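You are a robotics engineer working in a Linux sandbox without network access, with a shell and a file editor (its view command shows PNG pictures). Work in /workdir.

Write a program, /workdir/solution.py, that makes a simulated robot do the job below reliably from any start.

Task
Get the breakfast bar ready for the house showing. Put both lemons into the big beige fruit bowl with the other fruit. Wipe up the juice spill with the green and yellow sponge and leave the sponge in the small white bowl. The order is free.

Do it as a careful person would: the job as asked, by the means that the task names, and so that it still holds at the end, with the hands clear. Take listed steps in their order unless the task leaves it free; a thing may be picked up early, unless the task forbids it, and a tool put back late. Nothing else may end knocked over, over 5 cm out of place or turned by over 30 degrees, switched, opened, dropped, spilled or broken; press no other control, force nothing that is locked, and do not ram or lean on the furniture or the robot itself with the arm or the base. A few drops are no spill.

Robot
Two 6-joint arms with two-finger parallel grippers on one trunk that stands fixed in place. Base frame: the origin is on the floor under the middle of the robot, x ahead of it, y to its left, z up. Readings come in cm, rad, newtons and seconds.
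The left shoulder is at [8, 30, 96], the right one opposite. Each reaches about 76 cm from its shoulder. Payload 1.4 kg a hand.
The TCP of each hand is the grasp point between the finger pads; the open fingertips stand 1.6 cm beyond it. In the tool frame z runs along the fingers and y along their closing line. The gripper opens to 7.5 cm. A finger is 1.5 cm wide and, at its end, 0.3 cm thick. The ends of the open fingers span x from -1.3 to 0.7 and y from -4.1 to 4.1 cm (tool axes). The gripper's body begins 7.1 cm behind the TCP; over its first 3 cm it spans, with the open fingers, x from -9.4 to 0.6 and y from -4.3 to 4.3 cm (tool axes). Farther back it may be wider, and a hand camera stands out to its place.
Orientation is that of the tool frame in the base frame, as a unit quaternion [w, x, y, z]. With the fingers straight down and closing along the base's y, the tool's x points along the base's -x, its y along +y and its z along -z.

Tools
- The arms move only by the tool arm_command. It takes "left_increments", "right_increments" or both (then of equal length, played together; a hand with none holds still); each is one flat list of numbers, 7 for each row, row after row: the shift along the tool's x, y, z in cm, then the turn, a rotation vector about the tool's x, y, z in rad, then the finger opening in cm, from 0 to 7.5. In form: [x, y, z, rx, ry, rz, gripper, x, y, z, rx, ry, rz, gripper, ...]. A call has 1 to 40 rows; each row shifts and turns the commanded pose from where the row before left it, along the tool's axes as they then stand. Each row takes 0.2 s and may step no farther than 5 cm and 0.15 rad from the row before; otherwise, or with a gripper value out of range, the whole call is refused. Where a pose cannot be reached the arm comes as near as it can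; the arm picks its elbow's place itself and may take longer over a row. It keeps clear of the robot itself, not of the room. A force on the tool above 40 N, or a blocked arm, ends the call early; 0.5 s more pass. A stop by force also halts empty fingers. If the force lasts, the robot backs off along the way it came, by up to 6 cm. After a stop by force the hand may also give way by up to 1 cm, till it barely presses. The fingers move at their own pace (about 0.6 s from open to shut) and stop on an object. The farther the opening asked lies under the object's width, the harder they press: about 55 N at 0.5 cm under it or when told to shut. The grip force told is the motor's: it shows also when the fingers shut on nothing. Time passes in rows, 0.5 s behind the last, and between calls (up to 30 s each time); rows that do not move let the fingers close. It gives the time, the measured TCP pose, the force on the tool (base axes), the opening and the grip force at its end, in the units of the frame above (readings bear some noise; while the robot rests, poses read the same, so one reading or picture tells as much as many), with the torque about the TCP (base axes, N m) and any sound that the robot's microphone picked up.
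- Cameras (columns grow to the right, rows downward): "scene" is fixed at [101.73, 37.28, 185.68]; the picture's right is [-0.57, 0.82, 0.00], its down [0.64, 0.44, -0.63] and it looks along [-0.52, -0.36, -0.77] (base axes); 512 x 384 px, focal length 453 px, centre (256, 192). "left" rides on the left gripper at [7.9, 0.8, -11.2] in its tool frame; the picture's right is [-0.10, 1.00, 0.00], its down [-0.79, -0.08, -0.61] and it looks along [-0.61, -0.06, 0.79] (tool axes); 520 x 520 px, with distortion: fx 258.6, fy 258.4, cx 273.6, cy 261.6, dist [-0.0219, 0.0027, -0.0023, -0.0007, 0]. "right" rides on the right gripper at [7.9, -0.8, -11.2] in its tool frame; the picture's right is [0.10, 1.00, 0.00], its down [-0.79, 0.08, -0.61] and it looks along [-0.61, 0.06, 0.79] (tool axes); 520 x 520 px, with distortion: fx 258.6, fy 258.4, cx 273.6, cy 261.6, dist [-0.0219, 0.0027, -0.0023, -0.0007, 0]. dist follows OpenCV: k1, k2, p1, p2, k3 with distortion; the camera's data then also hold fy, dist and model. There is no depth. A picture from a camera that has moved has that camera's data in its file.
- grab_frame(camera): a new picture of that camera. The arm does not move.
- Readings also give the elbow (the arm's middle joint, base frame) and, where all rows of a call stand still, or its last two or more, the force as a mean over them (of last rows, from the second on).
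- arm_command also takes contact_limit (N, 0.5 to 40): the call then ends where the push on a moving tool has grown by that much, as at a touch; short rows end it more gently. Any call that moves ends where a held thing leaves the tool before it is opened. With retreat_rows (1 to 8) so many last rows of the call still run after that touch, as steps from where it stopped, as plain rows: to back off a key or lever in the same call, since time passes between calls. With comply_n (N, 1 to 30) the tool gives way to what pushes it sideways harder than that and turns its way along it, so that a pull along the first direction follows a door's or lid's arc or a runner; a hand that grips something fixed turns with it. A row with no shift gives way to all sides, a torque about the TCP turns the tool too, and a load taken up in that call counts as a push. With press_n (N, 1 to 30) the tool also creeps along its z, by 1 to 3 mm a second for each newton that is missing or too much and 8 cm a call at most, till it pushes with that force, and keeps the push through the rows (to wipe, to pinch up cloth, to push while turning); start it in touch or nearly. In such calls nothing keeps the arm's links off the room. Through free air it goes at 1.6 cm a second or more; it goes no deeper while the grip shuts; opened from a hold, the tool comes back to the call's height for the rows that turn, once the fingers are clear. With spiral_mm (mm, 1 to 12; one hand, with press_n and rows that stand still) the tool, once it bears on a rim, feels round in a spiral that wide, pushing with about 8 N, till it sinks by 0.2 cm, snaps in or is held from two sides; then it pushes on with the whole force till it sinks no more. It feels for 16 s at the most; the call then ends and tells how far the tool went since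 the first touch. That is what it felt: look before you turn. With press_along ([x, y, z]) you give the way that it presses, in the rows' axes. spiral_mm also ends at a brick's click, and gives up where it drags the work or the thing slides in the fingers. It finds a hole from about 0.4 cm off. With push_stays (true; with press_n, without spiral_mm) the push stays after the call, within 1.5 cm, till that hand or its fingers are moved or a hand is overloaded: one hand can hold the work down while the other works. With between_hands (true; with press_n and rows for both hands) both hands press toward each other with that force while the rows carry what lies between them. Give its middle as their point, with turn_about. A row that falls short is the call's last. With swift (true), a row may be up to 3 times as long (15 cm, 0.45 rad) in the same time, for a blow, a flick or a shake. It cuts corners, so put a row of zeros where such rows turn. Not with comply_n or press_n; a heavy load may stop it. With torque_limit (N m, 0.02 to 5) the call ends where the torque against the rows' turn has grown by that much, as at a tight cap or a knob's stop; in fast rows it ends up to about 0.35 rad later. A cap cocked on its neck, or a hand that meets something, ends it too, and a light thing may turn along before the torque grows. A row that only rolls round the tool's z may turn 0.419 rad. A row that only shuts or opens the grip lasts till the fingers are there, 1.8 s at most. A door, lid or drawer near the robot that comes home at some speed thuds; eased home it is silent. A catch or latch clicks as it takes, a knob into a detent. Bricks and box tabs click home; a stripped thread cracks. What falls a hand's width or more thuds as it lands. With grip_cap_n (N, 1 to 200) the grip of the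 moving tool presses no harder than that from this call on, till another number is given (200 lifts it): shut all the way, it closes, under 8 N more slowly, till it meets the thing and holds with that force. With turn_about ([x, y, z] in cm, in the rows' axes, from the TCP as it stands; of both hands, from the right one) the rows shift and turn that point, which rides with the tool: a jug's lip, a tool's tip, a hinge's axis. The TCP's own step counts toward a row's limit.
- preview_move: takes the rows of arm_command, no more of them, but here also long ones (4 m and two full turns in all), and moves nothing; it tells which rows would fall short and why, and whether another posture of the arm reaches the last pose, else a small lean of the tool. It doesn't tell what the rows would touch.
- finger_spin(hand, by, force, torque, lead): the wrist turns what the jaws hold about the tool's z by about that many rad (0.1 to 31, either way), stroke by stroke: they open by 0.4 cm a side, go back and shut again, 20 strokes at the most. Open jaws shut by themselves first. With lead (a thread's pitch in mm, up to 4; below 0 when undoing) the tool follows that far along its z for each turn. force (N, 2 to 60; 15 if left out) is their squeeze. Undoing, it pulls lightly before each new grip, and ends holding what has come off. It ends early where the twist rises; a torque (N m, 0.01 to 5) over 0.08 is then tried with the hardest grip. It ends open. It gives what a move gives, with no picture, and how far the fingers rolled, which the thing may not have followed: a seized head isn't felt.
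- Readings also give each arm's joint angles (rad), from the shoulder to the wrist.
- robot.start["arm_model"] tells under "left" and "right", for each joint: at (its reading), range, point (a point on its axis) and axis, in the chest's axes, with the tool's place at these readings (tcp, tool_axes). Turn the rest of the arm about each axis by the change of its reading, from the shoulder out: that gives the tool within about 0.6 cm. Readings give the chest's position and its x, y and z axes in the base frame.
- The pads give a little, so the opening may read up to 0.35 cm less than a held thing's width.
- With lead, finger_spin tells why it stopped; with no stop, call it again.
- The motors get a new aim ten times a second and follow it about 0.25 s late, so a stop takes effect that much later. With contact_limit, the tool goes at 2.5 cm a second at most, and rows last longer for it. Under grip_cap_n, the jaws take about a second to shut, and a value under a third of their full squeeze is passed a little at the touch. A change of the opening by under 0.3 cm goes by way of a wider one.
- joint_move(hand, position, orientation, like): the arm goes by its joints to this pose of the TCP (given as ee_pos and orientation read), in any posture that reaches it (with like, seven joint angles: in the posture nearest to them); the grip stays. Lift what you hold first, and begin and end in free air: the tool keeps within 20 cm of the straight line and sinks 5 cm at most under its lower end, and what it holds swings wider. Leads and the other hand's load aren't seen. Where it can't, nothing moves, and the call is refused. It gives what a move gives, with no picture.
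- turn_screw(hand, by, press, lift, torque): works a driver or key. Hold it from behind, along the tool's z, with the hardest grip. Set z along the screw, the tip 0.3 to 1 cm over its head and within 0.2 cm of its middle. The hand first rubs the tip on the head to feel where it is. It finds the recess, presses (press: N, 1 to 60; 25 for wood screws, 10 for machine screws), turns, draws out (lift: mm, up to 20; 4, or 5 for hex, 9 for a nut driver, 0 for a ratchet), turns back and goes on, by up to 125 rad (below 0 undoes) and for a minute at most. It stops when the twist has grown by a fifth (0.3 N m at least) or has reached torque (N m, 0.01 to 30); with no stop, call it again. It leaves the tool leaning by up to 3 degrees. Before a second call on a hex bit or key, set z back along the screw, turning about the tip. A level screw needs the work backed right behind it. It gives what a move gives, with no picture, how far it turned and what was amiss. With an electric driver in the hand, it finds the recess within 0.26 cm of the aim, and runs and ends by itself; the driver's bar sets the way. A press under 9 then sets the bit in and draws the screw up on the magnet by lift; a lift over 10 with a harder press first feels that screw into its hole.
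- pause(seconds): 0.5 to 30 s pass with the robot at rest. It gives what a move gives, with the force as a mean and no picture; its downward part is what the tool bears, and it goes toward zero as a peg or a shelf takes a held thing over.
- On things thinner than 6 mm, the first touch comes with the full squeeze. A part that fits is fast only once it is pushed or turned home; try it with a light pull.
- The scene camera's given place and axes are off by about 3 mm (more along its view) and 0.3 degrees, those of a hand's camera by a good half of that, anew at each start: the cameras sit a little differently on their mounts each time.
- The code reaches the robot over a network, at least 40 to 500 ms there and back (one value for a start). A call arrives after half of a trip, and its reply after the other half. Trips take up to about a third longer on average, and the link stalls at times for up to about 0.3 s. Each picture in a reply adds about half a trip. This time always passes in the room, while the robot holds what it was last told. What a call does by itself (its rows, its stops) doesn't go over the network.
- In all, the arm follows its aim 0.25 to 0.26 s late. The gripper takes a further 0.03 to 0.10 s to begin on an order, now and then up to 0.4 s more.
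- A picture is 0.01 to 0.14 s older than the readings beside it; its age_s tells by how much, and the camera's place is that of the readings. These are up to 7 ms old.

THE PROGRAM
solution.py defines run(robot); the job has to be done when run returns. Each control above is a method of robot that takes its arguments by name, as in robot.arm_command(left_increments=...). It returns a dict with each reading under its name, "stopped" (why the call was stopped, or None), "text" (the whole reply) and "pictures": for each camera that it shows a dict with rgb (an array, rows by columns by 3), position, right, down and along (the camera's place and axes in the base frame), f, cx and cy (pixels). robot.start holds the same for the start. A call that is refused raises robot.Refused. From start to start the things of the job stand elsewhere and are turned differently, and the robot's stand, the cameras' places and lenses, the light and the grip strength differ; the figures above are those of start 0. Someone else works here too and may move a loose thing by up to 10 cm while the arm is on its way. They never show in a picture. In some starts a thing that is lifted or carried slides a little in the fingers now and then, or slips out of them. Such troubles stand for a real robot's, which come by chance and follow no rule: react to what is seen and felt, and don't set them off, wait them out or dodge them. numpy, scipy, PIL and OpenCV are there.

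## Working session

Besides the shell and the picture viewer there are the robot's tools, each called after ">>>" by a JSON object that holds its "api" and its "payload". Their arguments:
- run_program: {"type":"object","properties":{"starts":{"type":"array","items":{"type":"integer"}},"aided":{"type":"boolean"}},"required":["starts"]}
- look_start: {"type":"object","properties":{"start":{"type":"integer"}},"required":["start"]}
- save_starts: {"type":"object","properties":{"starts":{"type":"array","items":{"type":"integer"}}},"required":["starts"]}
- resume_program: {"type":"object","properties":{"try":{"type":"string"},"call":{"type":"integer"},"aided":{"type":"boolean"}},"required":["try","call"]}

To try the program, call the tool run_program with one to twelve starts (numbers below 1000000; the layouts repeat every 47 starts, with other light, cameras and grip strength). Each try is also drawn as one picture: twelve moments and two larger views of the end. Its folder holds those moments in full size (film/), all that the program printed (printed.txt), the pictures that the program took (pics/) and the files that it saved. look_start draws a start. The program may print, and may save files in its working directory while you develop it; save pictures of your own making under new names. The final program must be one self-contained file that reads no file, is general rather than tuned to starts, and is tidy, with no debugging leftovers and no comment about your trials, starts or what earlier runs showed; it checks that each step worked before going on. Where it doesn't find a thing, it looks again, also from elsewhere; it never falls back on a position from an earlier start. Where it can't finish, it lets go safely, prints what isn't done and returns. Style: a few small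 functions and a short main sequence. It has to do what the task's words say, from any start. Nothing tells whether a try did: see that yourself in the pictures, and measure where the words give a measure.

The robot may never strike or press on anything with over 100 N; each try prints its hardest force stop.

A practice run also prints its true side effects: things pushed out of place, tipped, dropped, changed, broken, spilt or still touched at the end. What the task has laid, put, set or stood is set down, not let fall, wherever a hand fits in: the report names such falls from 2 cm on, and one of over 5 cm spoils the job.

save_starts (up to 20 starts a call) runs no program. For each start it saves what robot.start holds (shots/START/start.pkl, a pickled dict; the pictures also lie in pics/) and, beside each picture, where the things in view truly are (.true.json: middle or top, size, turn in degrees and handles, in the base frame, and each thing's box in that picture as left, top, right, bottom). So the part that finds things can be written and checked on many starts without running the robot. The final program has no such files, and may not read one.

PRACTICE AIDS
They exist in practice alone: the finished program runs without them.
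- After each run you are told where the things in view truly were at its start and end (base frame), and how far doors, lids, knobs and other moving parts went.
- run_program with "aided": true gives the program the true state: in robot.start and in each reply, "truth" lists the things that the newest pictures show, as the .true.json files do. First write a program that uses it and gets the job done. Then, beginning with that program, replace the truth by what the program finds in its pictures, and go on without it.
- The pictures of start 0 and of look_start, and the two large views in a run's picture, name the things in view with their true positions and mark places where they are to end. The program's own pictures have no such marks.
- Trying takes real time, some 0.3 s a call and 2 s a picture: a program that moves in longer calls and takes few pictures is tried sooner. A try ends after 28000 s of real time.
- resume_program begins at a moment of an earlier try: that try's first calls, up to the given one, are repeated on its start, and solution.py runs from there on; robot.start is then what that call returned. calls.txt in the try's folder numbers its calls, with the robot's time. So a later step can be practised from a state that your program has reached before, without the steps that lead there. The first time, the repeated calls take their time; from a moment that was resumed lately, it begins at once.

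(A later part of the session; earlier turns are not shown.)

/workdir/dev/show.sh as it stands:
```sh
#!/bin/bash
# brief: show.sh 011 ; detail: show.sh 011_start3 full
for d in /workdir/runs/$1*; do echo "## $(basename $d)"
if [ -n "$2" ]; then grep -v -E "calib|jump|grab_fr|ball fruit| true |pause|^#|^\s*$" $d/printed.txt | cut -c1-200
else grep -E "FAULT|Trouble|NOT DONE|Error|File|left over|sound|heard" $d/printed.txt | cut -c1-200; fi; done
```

View /tmp/m33.png

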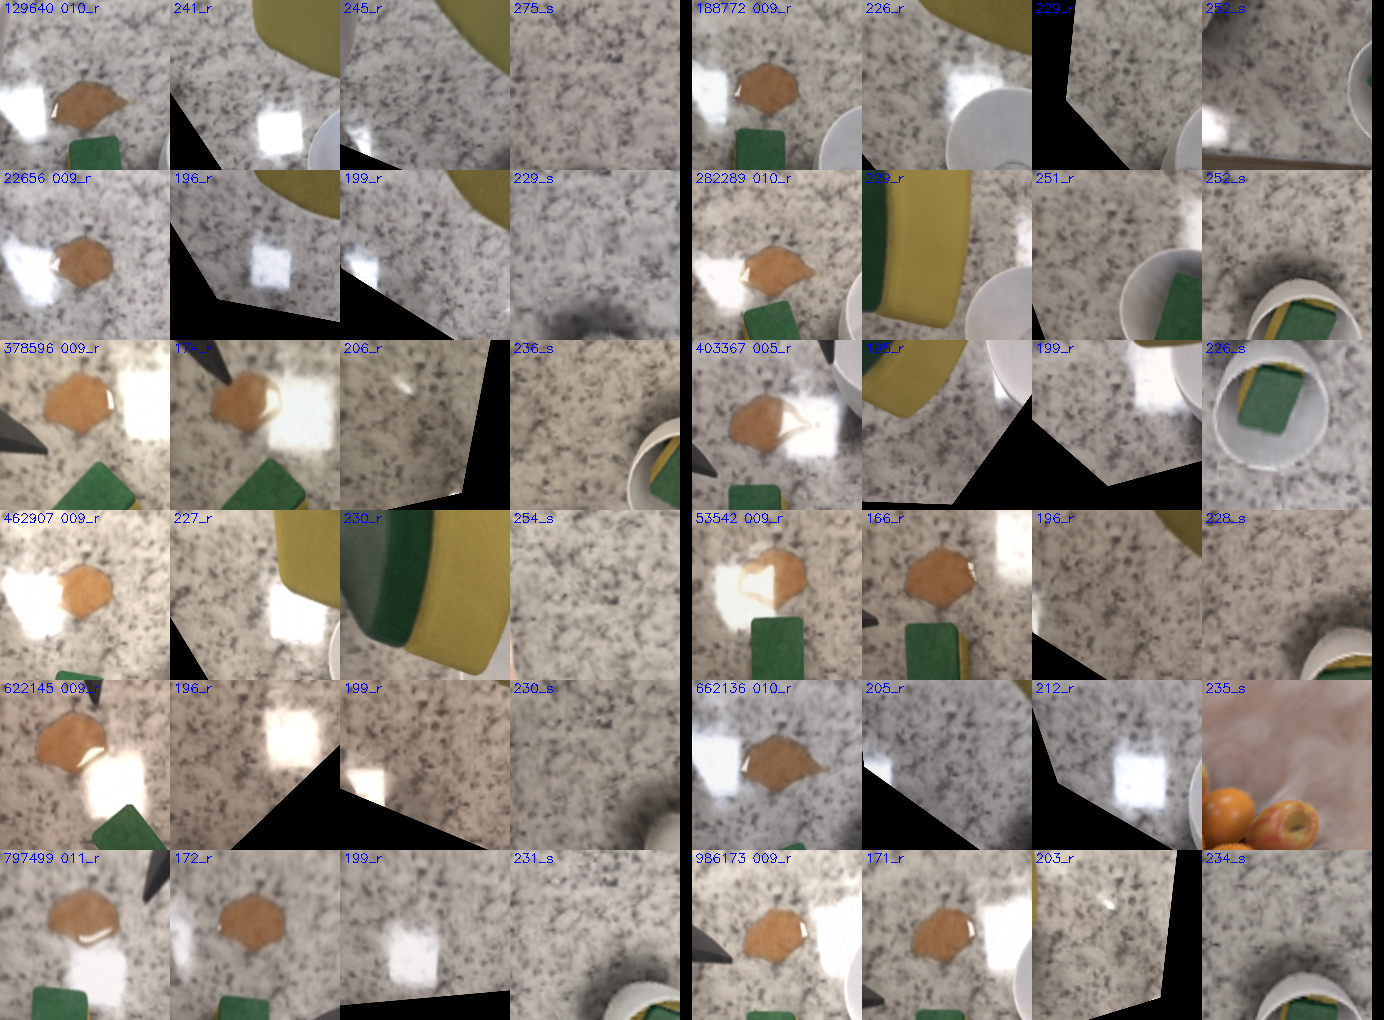

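View /tmp/m.png

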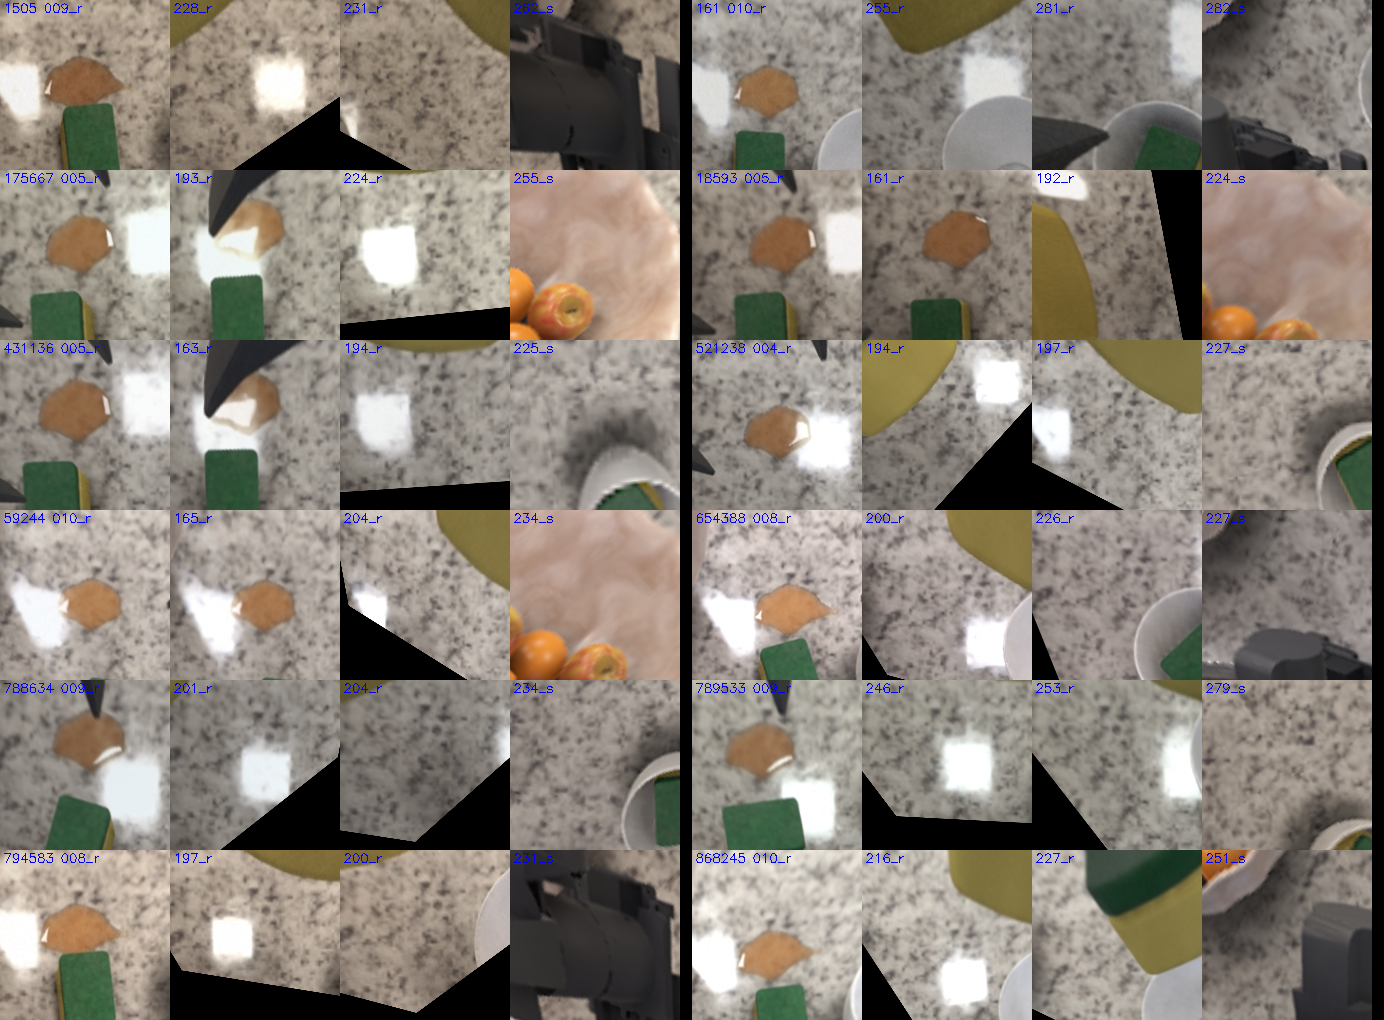

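>>> {"api": "run_program", "payload": {"starts": [644015,740601,231733,278828,429464,260077,961553,886026,787374,387470,486783,667970]}}

```text
start 644015: the program ran to its end; ended at 404 s after 210 calls; force stops 0; side effects: none; picture: runs/034_start644015/film.png
truly, at the start (base frame, cm): lemon middle [55.2, 43.7, 96.2], turned 63.0 degrees; fruit bowl middle [67.0, 11.0, 100.5], turned 90.0 degrees; lemon middle [64.5, 41.8, 95.8], turned 140.0 degrees; sponge middle [50.8, -14.9, 94.1]; cereal bowl middle [56.7, -38.6, 95.9], turned 60.0 degrees; side plate middle [61.0, 41.0, 93.5], turned 90.0 degrees
truly, at the end (base frame, cm): lemon middle [56.7, 18.6, 104.6], turned 31.0 degrees; fruit bowl middle [67.0, 11.0, 100.5], turned 90.0 degrees; lemon middle [54.7, 9.2, 103.4], turned 128.0 degrees; sponge middle [56.9, -38.6, 96.5]; cereal bowl middle [56.7, -38.6, 95.9], turned 60.0 degrees; side plate middle [61.0, 41.0, 93.5], turned 90.0 degrees; orange middle [63.0, 20.2, 101.6], turned -52.0 degrees; apple middle [59.4, 13.8, 100.0], turned -153.0 degrees; orange middle [66.0, 15.4, 97.7], turned 89.0 degrees; orange middle [59.2, 4.4, 101.7], turned 22.0 degrees

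start 740601: the program ran to its end; ended at 408 s after 201 calls; force stops 0; side effects: none; picture: runs/034_start740601/film.png
truly, at the start (base frame, cm): lemon middle [45.2, 33.7, 96.2], turned 63.0 degrees; fruit bowl middle [57.0, 1.0, 100.5], turned 90.0 degrees; lemon middle [54.5, 31.8, 95.8], turned 140.0 degrees; sponge middle [37.3, -23.2, 94.1]; cereal bowl middle [53.7, -47.3, 95.9], turned -103.0 degrees; side plate middle [51.0, 31.0, 93.5], turned 90.0 degrees; orange middle [52.8, 10.1, 101.6], turned -53.0 degrees
truly, at the end (base frame, cm): lemon middle [46.5, 8.3, 104.4], turned 50.0 degrees; fruit bowl middle [57.0, 1.0, 100.5], turned 90.0 degrees; lemon middle [44.9, -0.3, 103.1], turned 130.0 degrees; sponge middle [53.7, -47.2, 96.5]; cereal bowl middle [53.7, -47.3, 95.9], turned -103.0 degrees; side plate middle [51.0, 31.0, 93.5], turned 90.0 degrees; orange middle [53.0, 10.2, 101.6], turned -51.0 degrees; orange middle [49.2, -5.6, 101.8], turned 21.0 degrees; apple middle [49.4, 3.8, 100.0], turned -153.0 degrees; apple middle [57.9, -6.9, 99.6], turned -100.0 degrees; orange middle [56.0, 5.4, 97.7], turned 89.0 degrees; orange middle [53.5, -1.5, 97.5], turned 132.0 degrees

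start 231733: the program ran to its end; ended at 470 s after 204 calls; force stops 0; side effects: none; picture: runs/034_start231733/film.png
truly, at the start (base frame, cm): lemon middle [55.2, 33.7, 96.2], turned 63.0 degrees; fruit bowl middle [67.0, 1.0, 100.5], turned 90.0 degrees; lemon middle [64.5, 31.8, 95.8], turned 140.0 degrees; sponge middle [49.7, -23.5, 94.1]; cereal bowl middle [62.8, -45.9, 95.9], turned 119.0 degrees; side plate middle [61.0, 31.0, 93.5], turned 90.0 degrees; orange middle [59.2, -5.5, 101.8], turned 22.0 degrees; orange middle [62.8, 10.1, 101.6], turned -53.0 degrees; apple middle [59.3, 3.7, 100.0], turned -152.0 degrees; orange middle [65.9, 5.4, 97.7], turned 90.0 degrees; orange middle [63.5, -1.5, 97.5], turned 132.0 degrees
truly, at the end (base frame, cm): lemon middle [56.4, 7.9, 104.5], turned 75.0 degrees; fruit bowl middle [67.0, 1.0, 100.5], turned 90.0 degrees; lemon middle [55.0, -0.4, 103.1], turned 123.0 degrees; sponge middle [63.1, -45.9, 96.5]; cereal bowl middle [62.8, -45.9, 95.9], turned 119.0 degrees; side plate middle [61.0, 31.0, 93.5], turned 90.0 degrees; orange middle [63.0, 10.1, 101.6], turned -52.0 degrees; orange middle [59.2, -5.6, 101.7], turned 21.0 degrees

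start 278828: the program ran to its end; ended at 391 s after 204 calls; force stops 0; side effects: none; picture: runs/034_start278828/film.png
truly, at the start (base frame, cm): lemon middle [55.2, 38.7, 96.2], turned 63.0 degrees; fruit bowl middle [67.0, 6.0, 100.5], turned 90.0 degrees; lemon middle [64.5, 36.8, 95.8], turned 140.0 degrees; sponge middle [49.8, -24.2, 94.1]; cereal bowl middle [62.0, -42.0, 95.9], turned 149.0 degrees; side plate middle [61.0, 36.0, 93.5], turned 90.0 degrees; orange middle [59.2, -0.5, 101.8], turned 22.0 degrees
truly, at the end (base frame, cm): lemon middle [56.5, 13.4, 104.2], turned 55.0 degrees; fruit bowl middle [67.0, 6.0, 100.5], turned 90.0 degrees; lemon middle [55.1, 4.7, 103.2], turned 112.0 degrees; sponge middle [62.3, -42.0, 96.6]; cereal bowl middle [62.0, -42.0, 95.9], turned 149.0 degrees; side plate middle [61.0, 36.0, 93.5], turned 90.0 degrees; orange middle [63.1, 15.3, 101.6], turned -49.0 degrees; apple middle [59.5, 8.8, 100.0], turned -153.0 degrees

start 429464: the program ran to its end; ended at 458 s after 207 calls; force stops 0; side effects: none; picture: runs/034_start429464/film.png
truly, at the start (base frame, cm): lemon middle [55.2, 33.7, 96.2], turned 63.0 degrees; fruit bowl middle [67.0, 1.0, 100.5], turned 90.0 degrees; lemon middle [64.5, 31.8, 95.8], turned 140.0 degrees; sponge middle [50.1, -24.6, 94.1]; cereal bowl middle [55.6, -40.6, 95.9], turned -87.0 degrees; side plate middle [61.0, 31.0, 93.5], turned 90.0 degrees; orange middle [62.8, 10.1, 101.6], turned -53.0 degrees; orange middle [59.2, -5.5, 101.8], turned 22.0 degrees; apple middle [59.3, 3.7, 100.0], turned -152.0 degrees; orange middle [65.9, 5.4, 97.7], turned 90.0 degrees; orange middle [63.5, -1.5, 97.5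], turned 132.0 degrees
truly, at the end (base frame, cm): lemon middle [56.4, 8.1, 104.2], turned 59.0 degrees; fruit bowl middle [67.0, 1.0, 100.5], turned 90.0 degrees; lemon middle [55.3, -0.2, 103.2], turned 88.0 degrees; sponge middle [55.7, -40.7, 96.5]; cereal bowl middle [55.6, -40.6, 95.9], turned -87.0 degrees; side plate middle [61.0, 31.0, 93.5], turned 90.0 degrees; orange middle [63.1, 10.3, 101.6], turned -49.0 degrees; orange middle [59.2, -5.6, 101.7], turned 21.0 degrees

start 260077: the program ran to its end; ended at 466 s after 221 calls; force stops 0; side effects: none; picture: runs/034_start260077/film.png
truly, at the start (base frame, cm): lemon middle [45.2, 33.7, 96.2], turned 63.0 degrees; fruit bowl middle [57.0, 1.0, 100.5], turned 90.0 degrees; lemon middle [54.5, 31.8, 95.8], turned 140.0 degrees; sponge middle [38.1, -24.1, 94.1]; cereal bowl middle [59.7, -40.9, 95.9], turned 82.0 degrees; side plate middle [51.0, 31.0, 93.5], turned 90.0 degrees
truly, at the end (base frame, cm): lemon middle [46.6, 8.5, 104.4], turned 52.0 degrees; fruit bowl middle [57.0, 1.0, 100.5], turned 90.0 degrees; lemon middle [45.0, -0.5, 103.5], turned 131.0 degrees; sponge middle [60.9, -41.2, 96.6]; cereal bowl middle [60.7, -41.2, 95.9], turned 68.0 degrees; side plate middle [51.0, 31.0, 93.5], turned 90.0 degrees; orange middle [53.1, 10.2, 101.6], turned -51.0 degrees; orange middle [49.2, -5.6, 101.7], turned 23.0 degrees; apple middle [49.4, 3.8, 100.0], turned -153.0 degrees; apple middle [57.9, -6.9, 99.6], turned -101.0 degrees; orange middle [56.0, 5.4, 97.7], turned 89.0 degrees; orange middle [53.5, -1.5, 97.5], turned 132.0 degrees

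start 961553: the program ran to its end; ended at 567 s after 281 calls; force stops 0; side effects: none; picture: runs/034_start961553/film.png
truly, at the start (base frame, cm): lemon middle [55.2, 43.7, 96.2], turned 63.0 degrees; fruit bowl middle [67.0, 11.0, 100.5], turned 90.0 degrees; lemon middle [64.5, 41.8, 95.8], turned 140.0 degrees; sponge middle [52.6, -16.7, 94.1]; cereal bowl middle [59.0, -36.7, 95.9], turned 77.0 degrees; side plate middle [61.0, 41.0, 93.5], turned 90.0 degrees
truly, at the end (base frame, cm): lemon middle [56.7, 18.4, 104.3], turned 41.0 degrees; fruit bowl middle [67.0, 11.0, 100.5], turned 90.0 degrees; lemon middle [55.0, 9.7, 102.9], turned 130.0 degrees; sponge middle [59.2, -36.6, 96.5]; cereal bowl middle [59.0, -36.7, 95.9], turned 77.0 degrees; side plate middle [61.0, 41.0, 93.5], turned 90.0 degrees; orange middle [63.1, 20.3, 101.6], turned -49.0 degrees; apple middle [59.5, 13.8, 100.0], turned -153.0 degrees; orange middle [66.0, 15.4, 97.7], turned 88.0 degrees; orange middle [59.2, 4.5, 101.8], turned 22.0 degrees

start 886026: the program ran to its end; ended at 396 s after 205 calls; force stops 0; side effects: none; picture: runs/034_start886026/film.png
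truly, at the start (base frame, cm): lemon middle [45.2, 33.7, 96.2], turned 63.0 degrees; fruit bowl middle [57.0, 1.0, 100.5], turned 90.0 degrees; lemon middle [54.5, 31.8, 95.8], turned 140.0 degrees; sponge middle [37.9, -28.4, 94.1]; cereal bowl middle [56.2, -44.3, 95.9], turned -60.0 degrees; side plate middle [51.0, 31.0, 93.5], turned 90.0 degrees
truly, at the end (base frame, cm): lemon middle [46.7, 8.5, 104.1], turned 46.0 degrees; fruit bowl middle [57.0, 1.0, 100.5], turned 90.0 degrees; lemon middle [45.0, -0.3, 102.9], turned 130.0 degrees; sponge middle [56.4, -44.3, 96.6]; cereal bowl middle [56.2, -44.3, 95.9], turned -60.0 degrees; side plate middle [51.0, 31.0, 93.5], turned 90.0 degrees; orange middle [53.1, 10.2, 101.6], turned -49.0 degrees; orange middle [49.2, -5.5, 101.7], turned 21.0 degrees; apple middle [49.5, 3.8, 100.0], turned -154.0 degrees; orange middle [56.0, 5.4, 97.7], turned 88.0 degrees; apple middle [58.0, -6.9, 99.6], turned -100.0 degrees

start 787374: the program ran to its end; ended at 426 s after 206 calls; force stops 0; side effects: none; picture: runs/034_start787374/film.png
truly, at the start (base frame, cm): lemon middle [55.2, 33.7, 96.2], turned 63.0 degrees; fruit bowl middle [67.0, 1.0, 100.5], turned 90.0 degrees; lemon middle [64.5, 31.8, 95.8], turned 140.0 degrees; sponge middle [51.7, -25.1, 94.1]; cereal bowl middle [53.0, -42.1, 95.9], turned -171.0 degrees; side plate middle [61.0, 31.0, 93.5], turned 90.0 degrees; orange middle [59.2, -5.5, 101.8], turned 22.0 degrees; orange middle [62.8, 10.1, 101.6], turned -53.0 degrees; apple middle [59.3, 3.7, 100.0], turned -152.0 degrees; orange middle [65.9, 5.4, 97.7], turned 90.0 degrees; orange middle [63.5, -1.5, 97.5], turned 132.0 degrees
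truly, at the end (base frame, cm): lemon middle [56.4, 8.0, 104.6], turned 71.0 degrees; fruit bowl middle [67.0, 1.0, 100.5], turned 90.0 degrees; lemon middle [54.9, -0.5, 103.2], turned 120.0 degrees; sponge middle [53.1, -42.0, 96.5]; cereal bowl middle [53.0, -42.1, 95.9], turned -171.0 degrees; side plate middle [61.0, 31.0, 93.5], turned 90.0 degrees; orange middle [62.9, 10.1, 101.6], turned -52.0 degrees; orange middle [59.2, -5.6, 101.7], turned 22.0 degrees

start 387470: the program ran to its end; ended at 448 s after 208 calls; force stops 0; side effects: none; picture: runs/034_start387470/film.png
truly, at the start (base frame, cm): lemon middle [55.2, 38.7, 96.2], turned 63.0 degrees; fruit bowl middle [67.0, 6.0, 100.5], turned 90.0 degrees; lemon middle [64.5, 36.8, 95.8], turned 140.0 degrees; sponge middle [46.5, -19.4, 94.1]; cereal bowl middle [48.4, -38.2, 95.9], turned 13.0 degrees; side plate middle [61.0, 36.0, 93.5], turned 90.0 degrees; orange middle [59.2, -0.5, 101.8], turned 22.0 degrees
truly, at the end (base frame, cm): lemon middle [56.8, 13.6, 104.4], turned 33.0 degrees; fruit bowl middle [67.0, 6.0, 100.5], turned 91.0 degrees; lemon middle [54.9, 4.2, 103.1], turned 128.0 degrees; sponge middle [48.5, -38.2, 96.5]; cereal bowl middle [48.4, -38.2, 95.9], turned 13.0 degrees; side plate middle [61.0, 36.0, 93.5], turned 90.0 degrees; orange middle [63.1, 15.3, 101.6], turned -48.0 degrees; apple middle [59.4, 8.8, 100.0], turned -153.0 degrees

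start 486783: the program ran to its end; ended at 405 s after 208 calls; force stops 0; side effects: none; picture: runs/034_start486783/film.png
truly, at the start (base frame, cm): lemon middle [55.2, 38.7, 96.2], turned 63.0 degrees; fruit bowl middle [67.0, 6.0, 100.5], turned 90.0 degrees; lemon middle [64.5, 36.8, 95.8], turned 140.0 degrees; sponge middle [47.7, -19.1, 94.1]; cereal bowl middle [51.6, -38.4, 95.9], turned -15.0 degrees; side plate middle [61.0, 36.0, 93.5], turned 90.0 degrees; orange middle [59.2, -0.5, 101.8], turned 22.0 degrees
truly, at the end (base frame, cm): lemon middle [54.9, 4.6, 103.0], turned 66.0 degrees; fruit bowl middle [67.0, 6.0, 100.5], turned 90.0 degrees; lemon middle [56.8, 13.7, 104.2], turned 94.0 degrees; sponge middle [51.8, -38.5, 96.5]; cereal bowl middle [51.6, -38.4, 95.9], turned -15.0 degrees; side plate middle [61.0, 36.0, 93.5], turned 90.0 degrees; orange middle [63.1, 15.2, 101.6], turned -51.0 degrees; apple middle [59.5, 8.8, 100.0], turned -153.0 degrees

start 667970: the program ran to its end; ended at 425 s after 212 calls; force stops 0; side effects: none; picture: runs/034_start667970/film.png
truly, at the start (base frame, cm): lemon middle [55.2, 43.7, 96.2], turned 63.0 degrees; fruit bowl middle [67.0, 11.0, 100.5], turned 90.0 degrees; lemon middle [64.5, 41.8, 95.8], turned 140.0 degrees; sponge middle [50.2, -23.1, 94.1]; cereal bowl middle [58.9, -42.7, 95.9], turned -134.0 degrees; side plate middle [61.0, 41.0, 93.5], turned 90.0 degrees
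truly, at the end (base frame, cm): lemon middle [56.7, 18.6, 104.1], turned 43.0 degrees; fruit bowl middle [67.0, 11.0, 100.5], turned 90.0 degrees; lemon middle [55.0, 9.8, 102.9], turned 119.0 degrees; sponge middle [59.1, -42.5, 96.6]; cereal bowl middle [58.9, -42.7, 95.9], turned -134.0 degrees; side plate middle [61.0, 41.0, 93.5], turned 90.0 degrees; orange middle [63.3, 20.3, 101.6], turned -49.0 degrees; apple middle [59.6, 13.9, 99.9], turned -155.0 degrees; orange middle [66.0, 15.4, 97.7], turned 86.0 degrees; orange middle [59.1, 4.5, 101.7], turned 21.0 degrees
```

>>> {"api": "run_program", "payload": {"starts": [508780,966798,274537,563871,44994,1332,48427,147175,357025,117514,287012,200838]}}

```text
start 508780: the program ran to its end; ended at 402 s after 200 calls; force stops 0; side effects: none; picture: runs/035_start508780/film.png
truly, at the start (base frame, cm): lemon middle [45.2, 43.7, 96.2], turned 63.0 degrees; fruit bowl middle [57.0, 11.0, 100.5], turned 90.0 degrees; lemon middle [54.5, 41.8, 95.8], turned 140.0 degrees; sponge middle [43.0, -13.0, 94.1]; cereal bowl middle [45.9, -40.7, 95.9], turned -175.0 degrees; side plate middle [51.0, 41.0, 93.5], turned 90.0 degrees; orange middle [52.8, 20.1, 101.6], turned -53.0 degrees; apple middle [49.3, 13.7, 100.0], turned -152.0 degrees; orange middle [55.9, 15.4, 97.7], turned 90.0 degrees
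truly, at the end (base frame, cm): lemon middle [46.4, 18.3, 104.3], turned 36.0 degrees; fruit bowl middle [57.0, 11.0, 100.5], turned 90.0 degrees; lemon middle [56.9, 11.1, 102.5], turned 72.0 degrees; sponge middle [45.9, -40.6, 96.5]; cereal bowl middle [45.9, -40.7, 95.9], turned -175.0 degrees; side plate middle [51.0, 41.0, 93.5], turned 90.0 degrees; orange middle [52.9, 20.1, 101.6], turned -52.0 degrees; apple middle [49.3, 13.8, 100.0], turned -152.0 degrees; orange middle [56.0, 15.4, 97.7], turned 90.0 degrees; orange middle [49.1, 4.5, 101.8], turned 22.0 degrees; orange middle [53.5, 8.5, 97.5], turned 132.0 degrees; apple middle [63.0, 16.3, 99.4], turned -51.0 degrees; orange middle [60.8, 9.4, 97.6], turned 166.0 degrees; apple middle [57.9, 3.1, 99.6], turned -100.0 degrees

start 966798: the program ran to its end; ended at 407 s after 206 calls; force stops 0; side effects: none; picture: runs/035_start966798/film.png
truly, at the start (base frame, cm): lemon middle [45.2, 33.7, 96.2], turned 63.0 degrees; fruit bowl middle [57.0, 1.0, 100.5], turned 90.0 degrees; lemon middle [54.5, 31.8, 95.8], turned 140.0 degrees; sponge middle [37.0, -23.9, 94.1]; cereal bowl middle [49.7, -51.8, 95.9], turned -141.0 degrees; side plate middle [51.0, 31.0, 93.5], turned 90.0 degrees
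truly, at the end (base frame, cm): lemon middle [46.5, 8.3, 104.3], turned 40.0 degrees; fruit bowl middle [57.0, 1.0, 100.5], turned 90.0 degrees; lemon middle [57.2, 1.1, 102.4], turned 27.0 degrees; sponge middle [50.0, -51.8, 96.5]; cereal bowl middle [49.7, -51.8, 95.9], turned -141.0 degrees; side plate middle [51.0, 31.0, 93.5], turned 90.0 degrees; orange middle [52.9, 10.1, 101.6], turned -52.0 degrees; orange middle [49.1, -5.5, 101.8], turned 22.0 degrees; apple middle [49.3, 3.8, 100.0], turned -152.0 degrees; apple middle [57.9, -6.9, 99.6], turned -100.0 degrees; orange middle [56.0, 5.4, 97.7], turned 90.0 degrees; orange middle [53.5, -1.5, 97.5], turned 132.0 degrees

start 274537: the program ran to its end; ended at 410 s after 200 calls; force stops 0; side effects: none; picture: runs/035_start274537/film.png
truly, at the start (base frame, cm): lemon middle [45.2, 53.7, 96.2], turned 63.0 degrees; fruit bowl middle [57.0, 21.0, 100.5], turned 90.0 degrees; lemon middle [54.5, 51.8, 95.8], turned 140.0 degrees; sponge middle [45.2, -6.9, 94.1]; cereal bowl middle [53.8, -30.0, 95.9], turned 133.0 degrees; side plate middle [51.0, 51.0, 93.5], turned 90.0 degrees; orange middle [52.8, 30.1, 101.6], turned -53.0 degrees; apple middle [49.3, 23.7, 100.0], turned -152.0 degrees; orange middle [55.9, 25.4, 97.7], turned 90.0 degrees
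truly, at the end (base frame, cm): lemon middle [46.5, 28.4, 104.3], turned 44.0 degrees; fruit bowl middle [57.0, 21.0, 100.5], turned 90.0 degrees; lemon middle [56.9, 21.1, 102.4], turned 73.0 degrees; sponge middle [54.0, -30.1, 96.5]; cereal bowl middle [53.8, -30.0, 95.9], turned 133.0 degrees; apple middle [49.4, 23.8, 100.0], turned -153.0 degrees; orange middle [53.0, 30.2, 101.6], turned -51.0 degrees; orange middle [49.1, 14.5, 101.8], turned 22.0 degrees; orange middle [56.0, 25.4, 97.7], turned 90.0 degrees; side plate middle [51.0, 51.0, 93.5], turned 90.0 degrees; orange middle [53.5, 18.5, 97.5], turned 132.0 degrees; apple middle [63.0, 26.3, 99.4], turned -51.0 degrees; orange middle [60.8, 19.4, 97.6], turned 166.0 degrees; apple middle [57.9, 13.1, 99.6], turned -100.0 degrees

start 563871: the program ran to its end; ended at 412 s after 204 calls; force stops 0; side effects: none; picture: runs/035_start563871/film.png
truly, at the start (base frame, cm): lemon middle [45.2, 43.7, 96.2], turned 63.0 degrees; fruit bowl middle [57.0, 11.0, 100.5], turned 90.0 degrees; lemon middle [54.5, 41.8, 95.8], turned 140.0 degrees; sponge middle [41.0, -13.4, 94.1]; cereal bowl middle [59.0, -33.6, 95.9], turned -47.0 degrees; side plate middle [51.0, 41.0, 93.5], turned 90.0 degrees; orange middle [52.8, 20.1, 101.6], turned -53.0 degrees; apple middle [49.3, 13.7, 100.0], turned -152.0 degrees
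truly, at the end (base frame, cm): lemon middle [46.6, 18.4, 104.4], turned 35.0 degrees; fruit bowl middle [57.0, 11.0, 100.5], turned 90.0 degrees; lemon middle [57.0, 11.1, 102.4], turned 54.0 degrees; sponge middle [59.2, -33.6, 96.5]; cereal bowl middle [59.0, -33.6, 95.9], turned -47.0 degrees; side plate middle [51.0, 41.0, 93.5], turned 90.0 degrees; orange middle [53.0, 20.2, 101.6], turned -51.0 degrees; apple middle [49.4, 13.8, 100.0], turned -153.0 degrees; orange middle [56.0, 15.4, 97.7], turned 90.0 degrees; orange middle [49.2, 4.5, 101.8], turned 22.0 degrees; orange middle [53.5, 8.5, 97.5], turned 132.0 degrees; apple middle [63.0, 16.3, 99.4], turned -51.0 degrees; orange middle [60.8, 9.4, 97.6], turned 167.0 degrees

start 44994: the program ran to its end; ended at 432 s after 200 calls; force stops 0; side effects: none; picture: runs/035_start44994/film.png
truly, at the start (base frame, cm): lemon middle [45.2, 33.7, 96.2], turned 63.0 degrees; fruit bowl middle [57.0, 1.0, 100.5], turned 90.0 degrees; lemon middle [54.5, 31.8, 95.8], turned 140.0 degrees; sponge middle [40.8, -24.9, 94.1]; cereal bowl middle [54.3, -41.3, 95.9], turned -69.0 degrees; side plate middle [51.0, 31.0, 93.5], turned 90.0 degrees; orange middle [52.8, 10.1, 101.6], turned -53.0 degrees
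truly, at the end (base frame, cm): lemon middle [46.6, 8.5, 104.1], turned 21.0 degrees; fruit bowl middle [57.0, 1.0, 100.5], turned 90.0 degrees; lemon middle [44.9, -0.4, 103.2], turned 131.0 degrees; sponge middle [54.4, -41.4, 96.5]; cereal bowl middle [54.3, -41.3, 95.9], turned -69.0 degrees; side plate middle [51.0, 31.0, 93.5], turned 90.0 degrees; orange middle [53.1, 10.2, 101.6], turned -50.0 degrees; orange middle [49.1, -5.5, 101.7], turned 22.0 degrees; apple middle [49.4, 3.8, 100.0], turned -154.0 degrees; apple middle [57.9, -7.0, 99.6], turned -101.0 degrees; orange middle [56.0, 5.4, 97.7], turned 89.0 degrees; orange middle [53.5, -1.6, 97.5], turned 132.0 degrees

start 1332: the program ran to its end; ended at 488 s after 203 calls; force stops 0; side effects: none; picture: runs/035_start1332/film.png
truly, at the start (base frame, cm): lemon middle [45.2, 43.7, 96.2], turned 63.0 degrees; fruit bowl middle [57.0, 11.0, 100.5], turned 90.0 degrees; lemon middle [54.5, 41.8, 95.8], turned 140.0 degrees; sponge middle [37.1, -19.7, 94.1]; cereal bowl middle [55.4, -36.6, 95.9], turned 82.0 degrees; side plate middle [51.0, 41.0, 93.5], turned 90.0 degrees; orange middle [52.8, 20.1, 101.6], turned -53.0 degrees; apple middle [49.3, 13.7, 100.0], turned -152.0 degrees
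truly, at the end (base frame, cm): lemon middle [57.3, 15.5, 103.7], turned 107.0 degrees; fruit bowl middle [57.0, 11.0, 100.5], turned 90.0 degrees; lemon middle [46.8, 18.7, 104.4], turned 100.0 degrees; sponge middle [55.5, -36.5, 96.5]; cereal bowl middle [55.4, -36.6, 95.9], turned 82.0 degrees; side plate middle [51.0, 41.0, 93.5], turned 90.0 degrees; orange middle [53.0, 20.2, 101.6], turned -52.0 degrees; apple middle [49.4, 13.8, 100.0], turned -152.0 degrees; orange middle [56.0, 15.4, 97.7], turned 90.0 degrees; orange middle [49.1, 4.5, 101.8], turned 22.0 degrees; orange middle [53.5, 8.5, 97.5], turned 132.0 degrees; apple middle [63.0, 16.3, 99.4], turned -51.0 degrees; orange middle [60.8, 9.4, 97.6], turned 167.0 degrees; apple middle [57.9, 3.1, 99.6], turned -100.0 degrees

start 48427: the program ran to its end; ended at 450 s after 222 calls; force stops 0; side effects: none; picture: runs/035_start48427/film.png
truly, at the start (base frame, cm): lemon middle [45.2, 43.7, 96.2], turned 63.0 degrees; fruit bowl middle [57.0, 11.0, 100.5], turned 90.0 degrees; lemon middle [54.5, 41.8, 95.8], turned 140.0 degrees; sponge middle [41.0, -15.1, 94.1]; cereal bowl middle [49.1, -39.8, 95.9], turned -154.0 degrees; side plate middle [51.0, 41.0, 93.5], turned 90.0 degrees; orange middle [52.8, 20.1, 101.6], turned -53.0 degrees; apple middle [49.3, 13.7, 100.0], turned -152.0 degrees
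truly, at the end (base frame, cm): lemon middle [46.8, 18.5, 104.4], turned 33.0 degrees; fruit bowl middle [57.0, 11.0, 100.5], turned 90.0 degrees; lemon middle [57.0, 11.3, 102.3], turned -18.0 degrees; sponge middle [49.2, -39.9, 96.5]; cereal bowl middle [49.1, -39.8, 95.9], turned -154.0 degrees; side plate middle [51.0, 41.0, 93.5], turned 90.0 degrees; orange middle [53.1, 20.2, 101.6], turned -49.0 degrees; apple middle [49.4, 13.8, 100.0], turned -153.0 degrees; orange middle [56.0, 15.4, 97.7], turned 89.0 degrees; orange middle [49.1, 4.5, 101.8], turned 22.0 degrees; orange middle [53.5, 8.5, 97.5], turned 132.0 degrees; apple middle [63.0, 16.3, 99.4], turned -50.0 degrees; orange middle [60.8, 9.4, 97.6], turned 166.0 degrees; apple middle [57.9, 3.1, 99.6], turned -101.0 degrees

start 147175: the program ran to its end; ended at 405 s after 200 calls; force stops 0; side effects: none; picture: runs/035_start147175/film.png
truly, at the start (base frame, cm): lemon middle [45.2, 33.7, 96.2], turned 63.0 degrees; fruit bowl middle [57.0, 1.0, 100.5], turned 90.0 degrees; lemon middle [54.5, 31.8, 95.8], turned 140.0 degrees; sponge middle [35.8, -22.8, 94.1]; cereal bowl middle [46.7, -45.1, 95.9], turned 124.0 degrees; side plate middle [51.0, 31.0, 93.5], turned 90.0 degrees; orange middle [52.8, 10.1, 101.6], turned -53.0 degrees
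truly, at the end (base frame, cm): lemon middle [46.6, 8.4, 104.0], turned 36.0 degrees; fruit bowl middle [57.0, 1.0, 100.5], turned 90.0 degrees; lemon middle [45.0, -0.2, 103.0], turned 130.0 degrees; sponge middle [46.7, -45.1, 96.5]; cereal bowl middle [46.7, -45.1, 95.9], turned 124.0 degrees; side plate middle [51.0, 31.0, 93.5], turned 90.0 degrees; orange middle [53.1, 10.3, 101.6], turned -49.0 degrees; orange middle [49.2, -5.5, 101.8], turned 22.0 degrees; apple middle [49.5, 3.8, 100.0], turned -154.0 degrees; apple middle [57.9, -6.9, 99.6], turned -100.0 degrees; orange middle [56.0, 5.4, 97.7], turned 89.0 degrees; orange middle [53.5, -1.5, 97.5], turned 132.0 degrees

start 357025: the program ran to its end; ended at 467 s after 200 calls; force stops 0; side effects: none; picture: runs/035_start357025/film.png
truly, at the start (base frame, cm): lemon middle [45.2, 33.7, 96.2], turned 63.0 degrees; fruit bowl middle [57.0, 1.0, 100.5], turned 90.0 degrees; lemon middle [54.5, 31.8, 95.8], turned 140.0 degrees; sponge middle [41.1, -24.3, 94.1]; cereal bowl middle [58.8, -41.8, 95.9], turned 88.0 degrees; side plate middle [51.0, 31.0, 93.5], turned 90.0 degrees; orange middle [52.8, 10.1, 101.6], turned -53.0 degrees
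truly, at the end (base frame, cm): lemon middle [46.5, 8.4, 104.2], turned 42.0 degrees; fruit bowl middle [57.0, 1.0, 100.5], turned 90.0 degrees; lemon middle [45.0, -0.3, 103.0], turned 132.0 degrees; sponge middle [59.3, -41.8, 96.5]; cereal bowl middle [59.1, -41.9, 95.9], turned 84.0 degrees; side plate middle [51.0, 31.0, 93.5], turned 90.0 degrees; orange middle [53.0, 10.2, 101.6], turned -51.0 degrees; orange middle [49.2, -5.6, 101.8], turned 21.0 degrees; apple middle [49.4, 3.8, 100.0], turned -152.0 degrees; apple middle [58.0, -6.9, 99.6], turned -100.0 degrees; orange middle [56.0, 5.4, 97.7], turned 90.0 degrees; orange middle [53.5, -1.6, 97.5], turned 132.0 degrees

start 117514: the program ran to its end; ended at 620 s after 250 calls; force stops 0; side effects: none; picture: runs/035_start117514/film.png
truly, at the start (base frame, cm): lemon middle [55.2, 33.7, 96.2], turned 63.0 degrees; fruit bowl middle [67.0, 1.0, 100.5], turned 90.0 degrees; lemon middle [64.5, 31.8, 95.8], turned 140.0 degrees; sponge middle [53.9, -24.8, 94.1]; cereal bowl middle [51.9, -38.6, 95.9], turned -12.0 degrees; side plate middle [61.0, 31.0, 93.5], turned 90.0 degrees; orange middle [59.2, -5.5, 101.8], turned 22.0 degrees; orange middle [62.8, 10.1, 101.6], turned -53.0 degrees; apple middle [59.3, 3.7, 100.0], turned -152.0 degrees; orange middle [65.9, 5.4, 97.7], turned 90.0 degrees; orange middle [63.5, -1.5, 97.5], turned 132.0 degrees
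truly, at the end (base frame, cm): lemon middle [56.7, 8.1, 104.6], turned 73.0 degrees; fruit bowl middle [67.0, 1.0, 100.5], turned 90.0 degrees; lemon middle [55.0, -0.6, 103.3], turned 111.0 degrees; sponge middle [52.0, -38.5, 96.5]; cereal bowl middle [51.9, -38.6, 95.9], turned -12.0 degrees; side plate middle [61.0, 31.0, 93.5], turned 90.0 degrees; orange middle [63.1, 10.2, 101.6], turned -49.0 degrees; orange middle [59.2, -5.6, 101.8], turned 21.0 degrees

start 287012: the program ran to its end; ended at 464 s after 233 calls; force stops 0; side effects: none; picture: runs/035_start287012/film.png
truly, at the start (base frame, cm): lemon middle [55.2, 33.7, 96.2], turned 63.0 degrees; fruit bowl middle [67.0, 1.0, 100.5], turned 90.0 degrees; lemon middle [64.5, 31.8, 95.8], turned 140.0 degrees; sponge middle [51.7, -25.1, 94.1]; cereal bowl middle [53.0, -42.1, 95.9], turned -171.0 degrees; side plate middle [61.0, 31.0, 93.5], turned 90.0 degrees; orange middle [59.2, -5.5, 101.8], turned 22.0 degrees; orange middle [62.8, 10.1, 101.6], turned -53.0 degrees; apple middle [59.3, 3.7, 100.0], turned -152.0 degrees; orange middle [65.9, 5.4, 97.7], turned 90.0 degrees; orange middle [63.5, -1.5, 97.5], turned 132.0 degrees
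truly, at the end (base frame, cm): lemon middle [56.4, 7.8, 104.6], turned 80.0 degrees; fruit bowl middle [67.0, 1.0, 100.5], turned 90.0 degrees; lemon middle [55.1, -0.1, 103.3], turned 88.0 degrees; sponge middle [53.1, -42.0, 96.5]; cereal bowl middle [53.0, -42.1, 95.9], turned -171.0 degrees; side plate middle [61.0, 31.0, 93.5], turned 90.0 degrees; orange middle [62.9, 10.1, 101.6], turned -52.0 degrees; orange middle [59.3, -5.6, 101.7], turned 21.0 degrees

start 200838: the program ran to its end; ended at 441 s after 210 calls; force stops 0; side effects: none; picture: runs/035_start200838/film.png
truly, at the start (base frame, cm): lemon middle [55.2, 38.7, 96.2], turned 63.0 degrees; fruit bowl middle [67.0, 6.0, 100.5], turned 90.0 degrees; lemon middle [64.5, 36.8, 95.8], turned 140.0 degrees; sponge middle [53.7, -19.4, 94.1]; cereal bowl middle [53.5, -34.0, 95.9], turned 97.0 degrees; side plate middle [61.0, 36.0, 93.5], turned 90.0 degrees; orange middle [59.2, -0.5, 101.8], turned 22.0 degrees
truly, at the end (base frame, cm): lemon middle [56.6, 13.5, 104.3], turned 53.0 degrees; fruit bowl middle [67.0, 6.0, 100.5], turned 90.0 degrees; lemon middle [55.1, 4.6, 103.0], turned 117.0 degrees; sponge middle [53.6, -33.9, 96.5]; cereal bowl middle [53.5, -34.0, 95.9], turned 97.0 degrees; side plate middle [61.0, 36.0, 93.5], turned 90.0 degrees; orange middle [63.0, 15.2, 101.6], turned -50.0 degrees; apple middle [59.5, 8.8, 99.9], turned -153.0 degrees
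```

```bash
cd /workdir; (dev/show.sh 034; dev/show.sh 035) | tr '\n' ' ' | sed 's/## /\n/g; s/  */ /g'; echo; dev/show.sh 034_start260077 full | awk '/wipe_up_spill/{f=1} f' | grep -v -E "look|fruit bowl"; cat dev/wgap.py
```

```text
034_start231733 left over 0 9 0 
034_start260077 left over 4 0 0 left over 0 7 0 
034_start278828 left over 0 0 0 
034_start387470 left over 0 0 0 
034_start429464 left over 0 3 0 
034_start486783 left over 0 3 0 
034_start644015 left over 0 0 0 
034_start667970 left over 0 0 0 
034_start740601 left over 0 0 0 
034_start787374 left over 0 11 0 
034_start886026 left over 0 0 0 
034_start961553 Trouble: the spill cannot be reached with this hold left over 0 1 1 left over 0 0 0 
035_start117514 left over 0 61 61 left over 0 21 21 left over 0 6 0 
035_start1332 left over 0 0 0 
035_start147175 left over 0 21 0 
035_start200838 left over 0 41 0 
035_start274537 left over 0 0 0 
035_start287012 left over 0 60 1 left over 0 56 0 
035_start357025 left over 0 0 0 
035_start44994 left over 0 2 0 
035_start48427 left over 0 15 5 left over 0 10 0 
035_start508780 left over 0 48 0 
035_start563871 left over 0 0 0 
035_start966798 left over 0 0 0 
    ===== wipe_up_spill
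    spill 704 [array([ 56.76, -24.63,  92.5 ])] [ 8.1 12.6  0. ]
    dish small bowl [ 59.8 -40.4  92.5] 1.24 3
    fit sponge [ 38.15 -23.61  94.15] [0.89 0.46 0.01] 278 [0.07 0.11 0.17] [ 0.13  0.02  0.07 -0.02 -0.01  0.02]
    plan 1.09 1.09 [ 38.13 -23.6   95.19] y [-0.46  0.89 -0.02] z [ 0.53  0.26 -0.81] gap 1.06
    dish small bowl [ 59.6 -40.4  92.5] 1.18 2
    fit sponge [ 38.17 -23.65  94.14] [0.89 0.45 0.01] 221 [0.05 0.06 0.12] [-0.   -0.05 -0.    0.    0.   -0.01]
    fit sponge [ 38.17 -23.6   94.18] [0.9  0.44 0.01] 239 [0.06 0.09 0.14] [ 0.02  0.05  0.04  0.    0.   -0.01]
    strokes 0.64 1.14 [0.19 0.98 0.  ] [[-6.3,-6.6],[-3.3,-5.8],[-0.3,-4.9],[2.2,-3.3],[-1.5,-4.0],[-4.9,-3.3],[-4.3,0.1],[-0.1,-0.7],[4.0,-1.5],[4.5,1.2],[1.0,1.2],[-2.6,1.2],[-1.0,2.3],[2.6,2.3],[5.
    fit sponge [ 49.39 -27.14 101.31] [ 0.98 -0.17 -0.06] 218 [0.08 0.12 0.25] [-0.05 -0.06 -0.15 -0.    0.07  0.  ]
    hold [0.9  0.   0.82] [ 1.03 -0.06  0.9 ]
    dish small bowl [ 59.8 -40.4  92.5] 1.23 2
    ===== wipe_up_spill
    left over 4 0 0
    dish small bowl [ 60.8 -40.6  92.5] 1.15 3
    strokes 0.64 1.78 [0.13 0.99 0.  ] [[-1.7,-2.6],[-0.4,-2.8],[2.5,-2.4],[3.4,-1.1],[2.7,-1.1],[-0.2,-1.4]]
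    fit sponge [ 55.07 -23.12 104.31] [ 0.99 -0.16 -0.05] 216 [0.09 0.12 0.38] [-0.   -0.07 -0.02 -0.    0.06 -0.05]
    hold [1.03 0.   0.9 ] [ 1.05 -0.07  0.91]
    dish small bowl [ 60.8 -40.6  92.5] 1.24 2
    ===== wipe_up_spill
    left over 0 7 0
    ===== put_away_sponge
    dish small bowl [ 60.8 -40.6  92.5] 1.2 3
    plan 0.99 0.99 [ 61.01 -40.64  97.85] y [0.19 0.98 0.  ] z [ 0.63 -0.12 -0.76] gap 1.38
    fit sponge [ 57.56 -39.9  107.16] [ 0.97 -0.24  0.03] 218 [0.1  0.15 0.32] [-0.01 -0.18 -0.04 -0.    0.06 -0.05]
    hold [1.05 0.   0.91] [ 1.07 -0.18  0.94]
    dish small bowl [ 60.6 -40.6  92.5] 1.04 2
    dish small bowl [ 62.6 -39.8  92.5] 0.53 1
    ===== put_away_sponge
    dish small bowl [ 60.6 -40.6  92.5] 1.1 3
    fit sponge [ 60.97 -40.72  96.72] [-0.98  0.2  -0.06] 226 [0.07 0.12 0.2 ] [-0.79  0.06  0.24  0.03  0.06 -0.02]
    ===== free_hands
Done: spill wiped up
Done: sponge in the small bowl
Done: hands clear
import sys; sys.path.insert(0,'/workdir/dev')
from harvest import *
import re, glob, os
m=module()
for d in sorted(sum([glob.glob('/workdir/runs/'+p+'*') for p in sys.argv[1:]],[])):
    run=os.path.basename(d); L=logs(run); lines=open(d+'/printed.txt').read().split('\n')
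    class R: start=L[0][2]
    a=m.Arm(R,None,'right'); cam=None; bowl=None; res=None; inw=False; before=None
    for line in lines:
        g=re.match(r"#(\d+) grab_frame \{'camera': '(\w+)'",line)
        if g: cam=g[2]
        if line.strip().startswith('jump') and cam=='right':
            p=[np.array(x.split(),float) for x in re.findall(r'\[([^\]]*)\]',line)]
            a.errors=np.r_[np.radians(p[1]),p[2],np.zeros(6)]
        g=re.match(r"\s*dish small bowl \[([^\]]*)\] (\S+) 3",line)
        if g:
            bowl=np.array(g[1].split(),float)
            if res is not None:
                if res[0]<3: print(run,'gap %.1f ball %s camgap %.1f camz %.1f head %s'%res,'shift',(bowl-before)[:2])
                res=None
        if 'strokes' in line: inw=True; before=bowl; head=line.split('[')[1][:11]+line.split()[2]
        if '=====' in line: inw=False
        g=re.match(r"#(\d+) r n=(\d+)",line)
        if g and inw and int(g[2])>20 and bowl is not None:
            i=int(g[1]); j=i-1
            while 'right_joint angles' not in L[j][2]: j-=1
            a.read(L[j][2]); P=m.forward(a.q); Ps=[]
            for r in np.reshape(L[i][1]['right_increments'],(-1,7)):
                P=P@m.pose(r[:3],m.Rotation.from_rotvec(r[3:6]).as_matrix()); Ps.append(P)
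            T=a.tool(m.inverse(np.array(Ps))); T[:,2,3]=np.maximum(T[:,2,3],94.8)
            hb=m.hand_balls(4.1); B=m.placed(T,hb); G=m.wall_distance('small bowl',B[...,:3]-bowl)-B[...,3]
            k=np.unravel_index(G.argmin(),G.shape)
            r=(G.min(),hb[k[1],:3],G[:,-1].min(),B[k[0],-1,2],head)
            if res is None or r[0]<res[0]: res=r
```

```bash
cd /workdir; python dev/wgap.py 033 034 035 | awk '$3<1.6' | cut -c1-170
```

```text
033_start129640 gap 1.4 ball [-1.1 -2.8 -8.6] camgap 1.4 camz 95.9 head 0.06 1.   02.7 shift [0. 0.]
033_start129640 gap 0.8 ball [-1.1 -2.8 -8.6] camgap 1.3 camz 96.8 head 0.24 0.97 02.76 shift [0. 0.]
033_start129640 gap 1.0 ball [  8.5   0.  -12. ] camgap 1.0 camz 99.6 head -0.31  0.953.92 shift [0. 0.]
033_start188772 gap 1.1 ball [-1.1 -2.8 -8.6] camgap 1.5 camz 95.7 head 0.21 0.98 01.56 shift [0. 0.]
033_start188772 gap 1.3 ball [  8.5   0.  -12. ] camgap 1.3 camz 97.4 head -0.16  0.991.72 shift [0. 0.]
033_start282289 gap 0.9 ball [-1.1 -2.8 -8.6] camgap 1.0 camz 96.8 head -0.01  1.  3.49 shift [0.2 0. ]
033_start282289 gap 0.8 ball [-1.1 -2.8 -8.6] camgap 1.7 camz 96.7 head 0.23 0.97 00.76 shift [-0.2  0. ]
033_start403367 gap 0.2 ball [-2.7  -2.65 -4.  ] camgap 9.3 camz 98.5 head 0.21 0.98 01.01 shift [ 0.2 -0.2]
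033_start662136 gap 1.0 ball [-1.1 -2.8 -8.6] camgap 1.3 camz 96.8 head -0.07  1.  0.86 shift [ 0.  -0.2]
034_start260077 gap 0.1 ball [-2.7  -2.65 -4.  ] camgap 9.7 camz 98.5 head 0.19 0.98 01.14 shift [ 1.  -0.2]
034_start429464 gap 1.2 ball [-0.5  -3.25 -6.  ] camgap 1.6 camz 97.2 head -0.09  1.  0.96 shift [0. 0.]
034_start740601 gap 1.1 ball [  8.5   0.  -12. ] camgap 1.1 camz 97.6 head -0.64  0.770.47 shift [0. 0.]
034_start886026 gap 1.5 ball [-0.5  -3.25 -6.  ] camgap 1.7 camz 97.8 head -0.52  0.850.41 shift [0. 0.]
035_start117514 gap 1.2 ball [  8.5   0.  -12. ] camgap 1.2 camz 96.8 head 0.04 1.   02.62 shift [0. 0.]
035_start117514 gap 1.2 ball [-1.1 -2.8 -8.6] camgap 1.6 camz 95.7 head 0.15 0.99 02.98 shift [0. 0.]
035_start200838 gap 0.8 ball [-1.1 -2.8 -8.6] camgap 1.6 camz 95.9 head 0.13 0.99 02.04 shift [0.  0.2]
035_start287012 gap 1.3 ball [  8.5   0.  -12. ] camgap 1.3 camz 97.6 head -0.21  0.982.09 shift [0.  0.2]
035_start287012 gap 1.3 ball [-1.1 -2.8 -8.6] camgap 1.9 camz 96.8 head 0.21 0.98 00.09 shift [0. 0.]
035_start357025 gap 0.5 ball [-2.7  -2.65 -4.  ] camgap 9.5 camz 99.4 head 0.21 0.98 00.93 shift [0.4 0. ]
035_start44994 gap 0.8 ball [-2.7  -2.65 -4.  ] camgap 9.3 camz 97.4 head 0.36 0.93 01.2 shift [0. 0.]
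035_start48427 gap 1.5 ball [  8.5   0.  -12. ] camgap 1.5 camz 97.7 head -0.67  0.740.26 shift [0.  0.2]
035_start563871 gap 1.0 ball [-0.5  -3.25 -6.  ] camgap 1.2 camz 98.5 head -0.66  0.750.57 shift [ 0.  -0.2]
```

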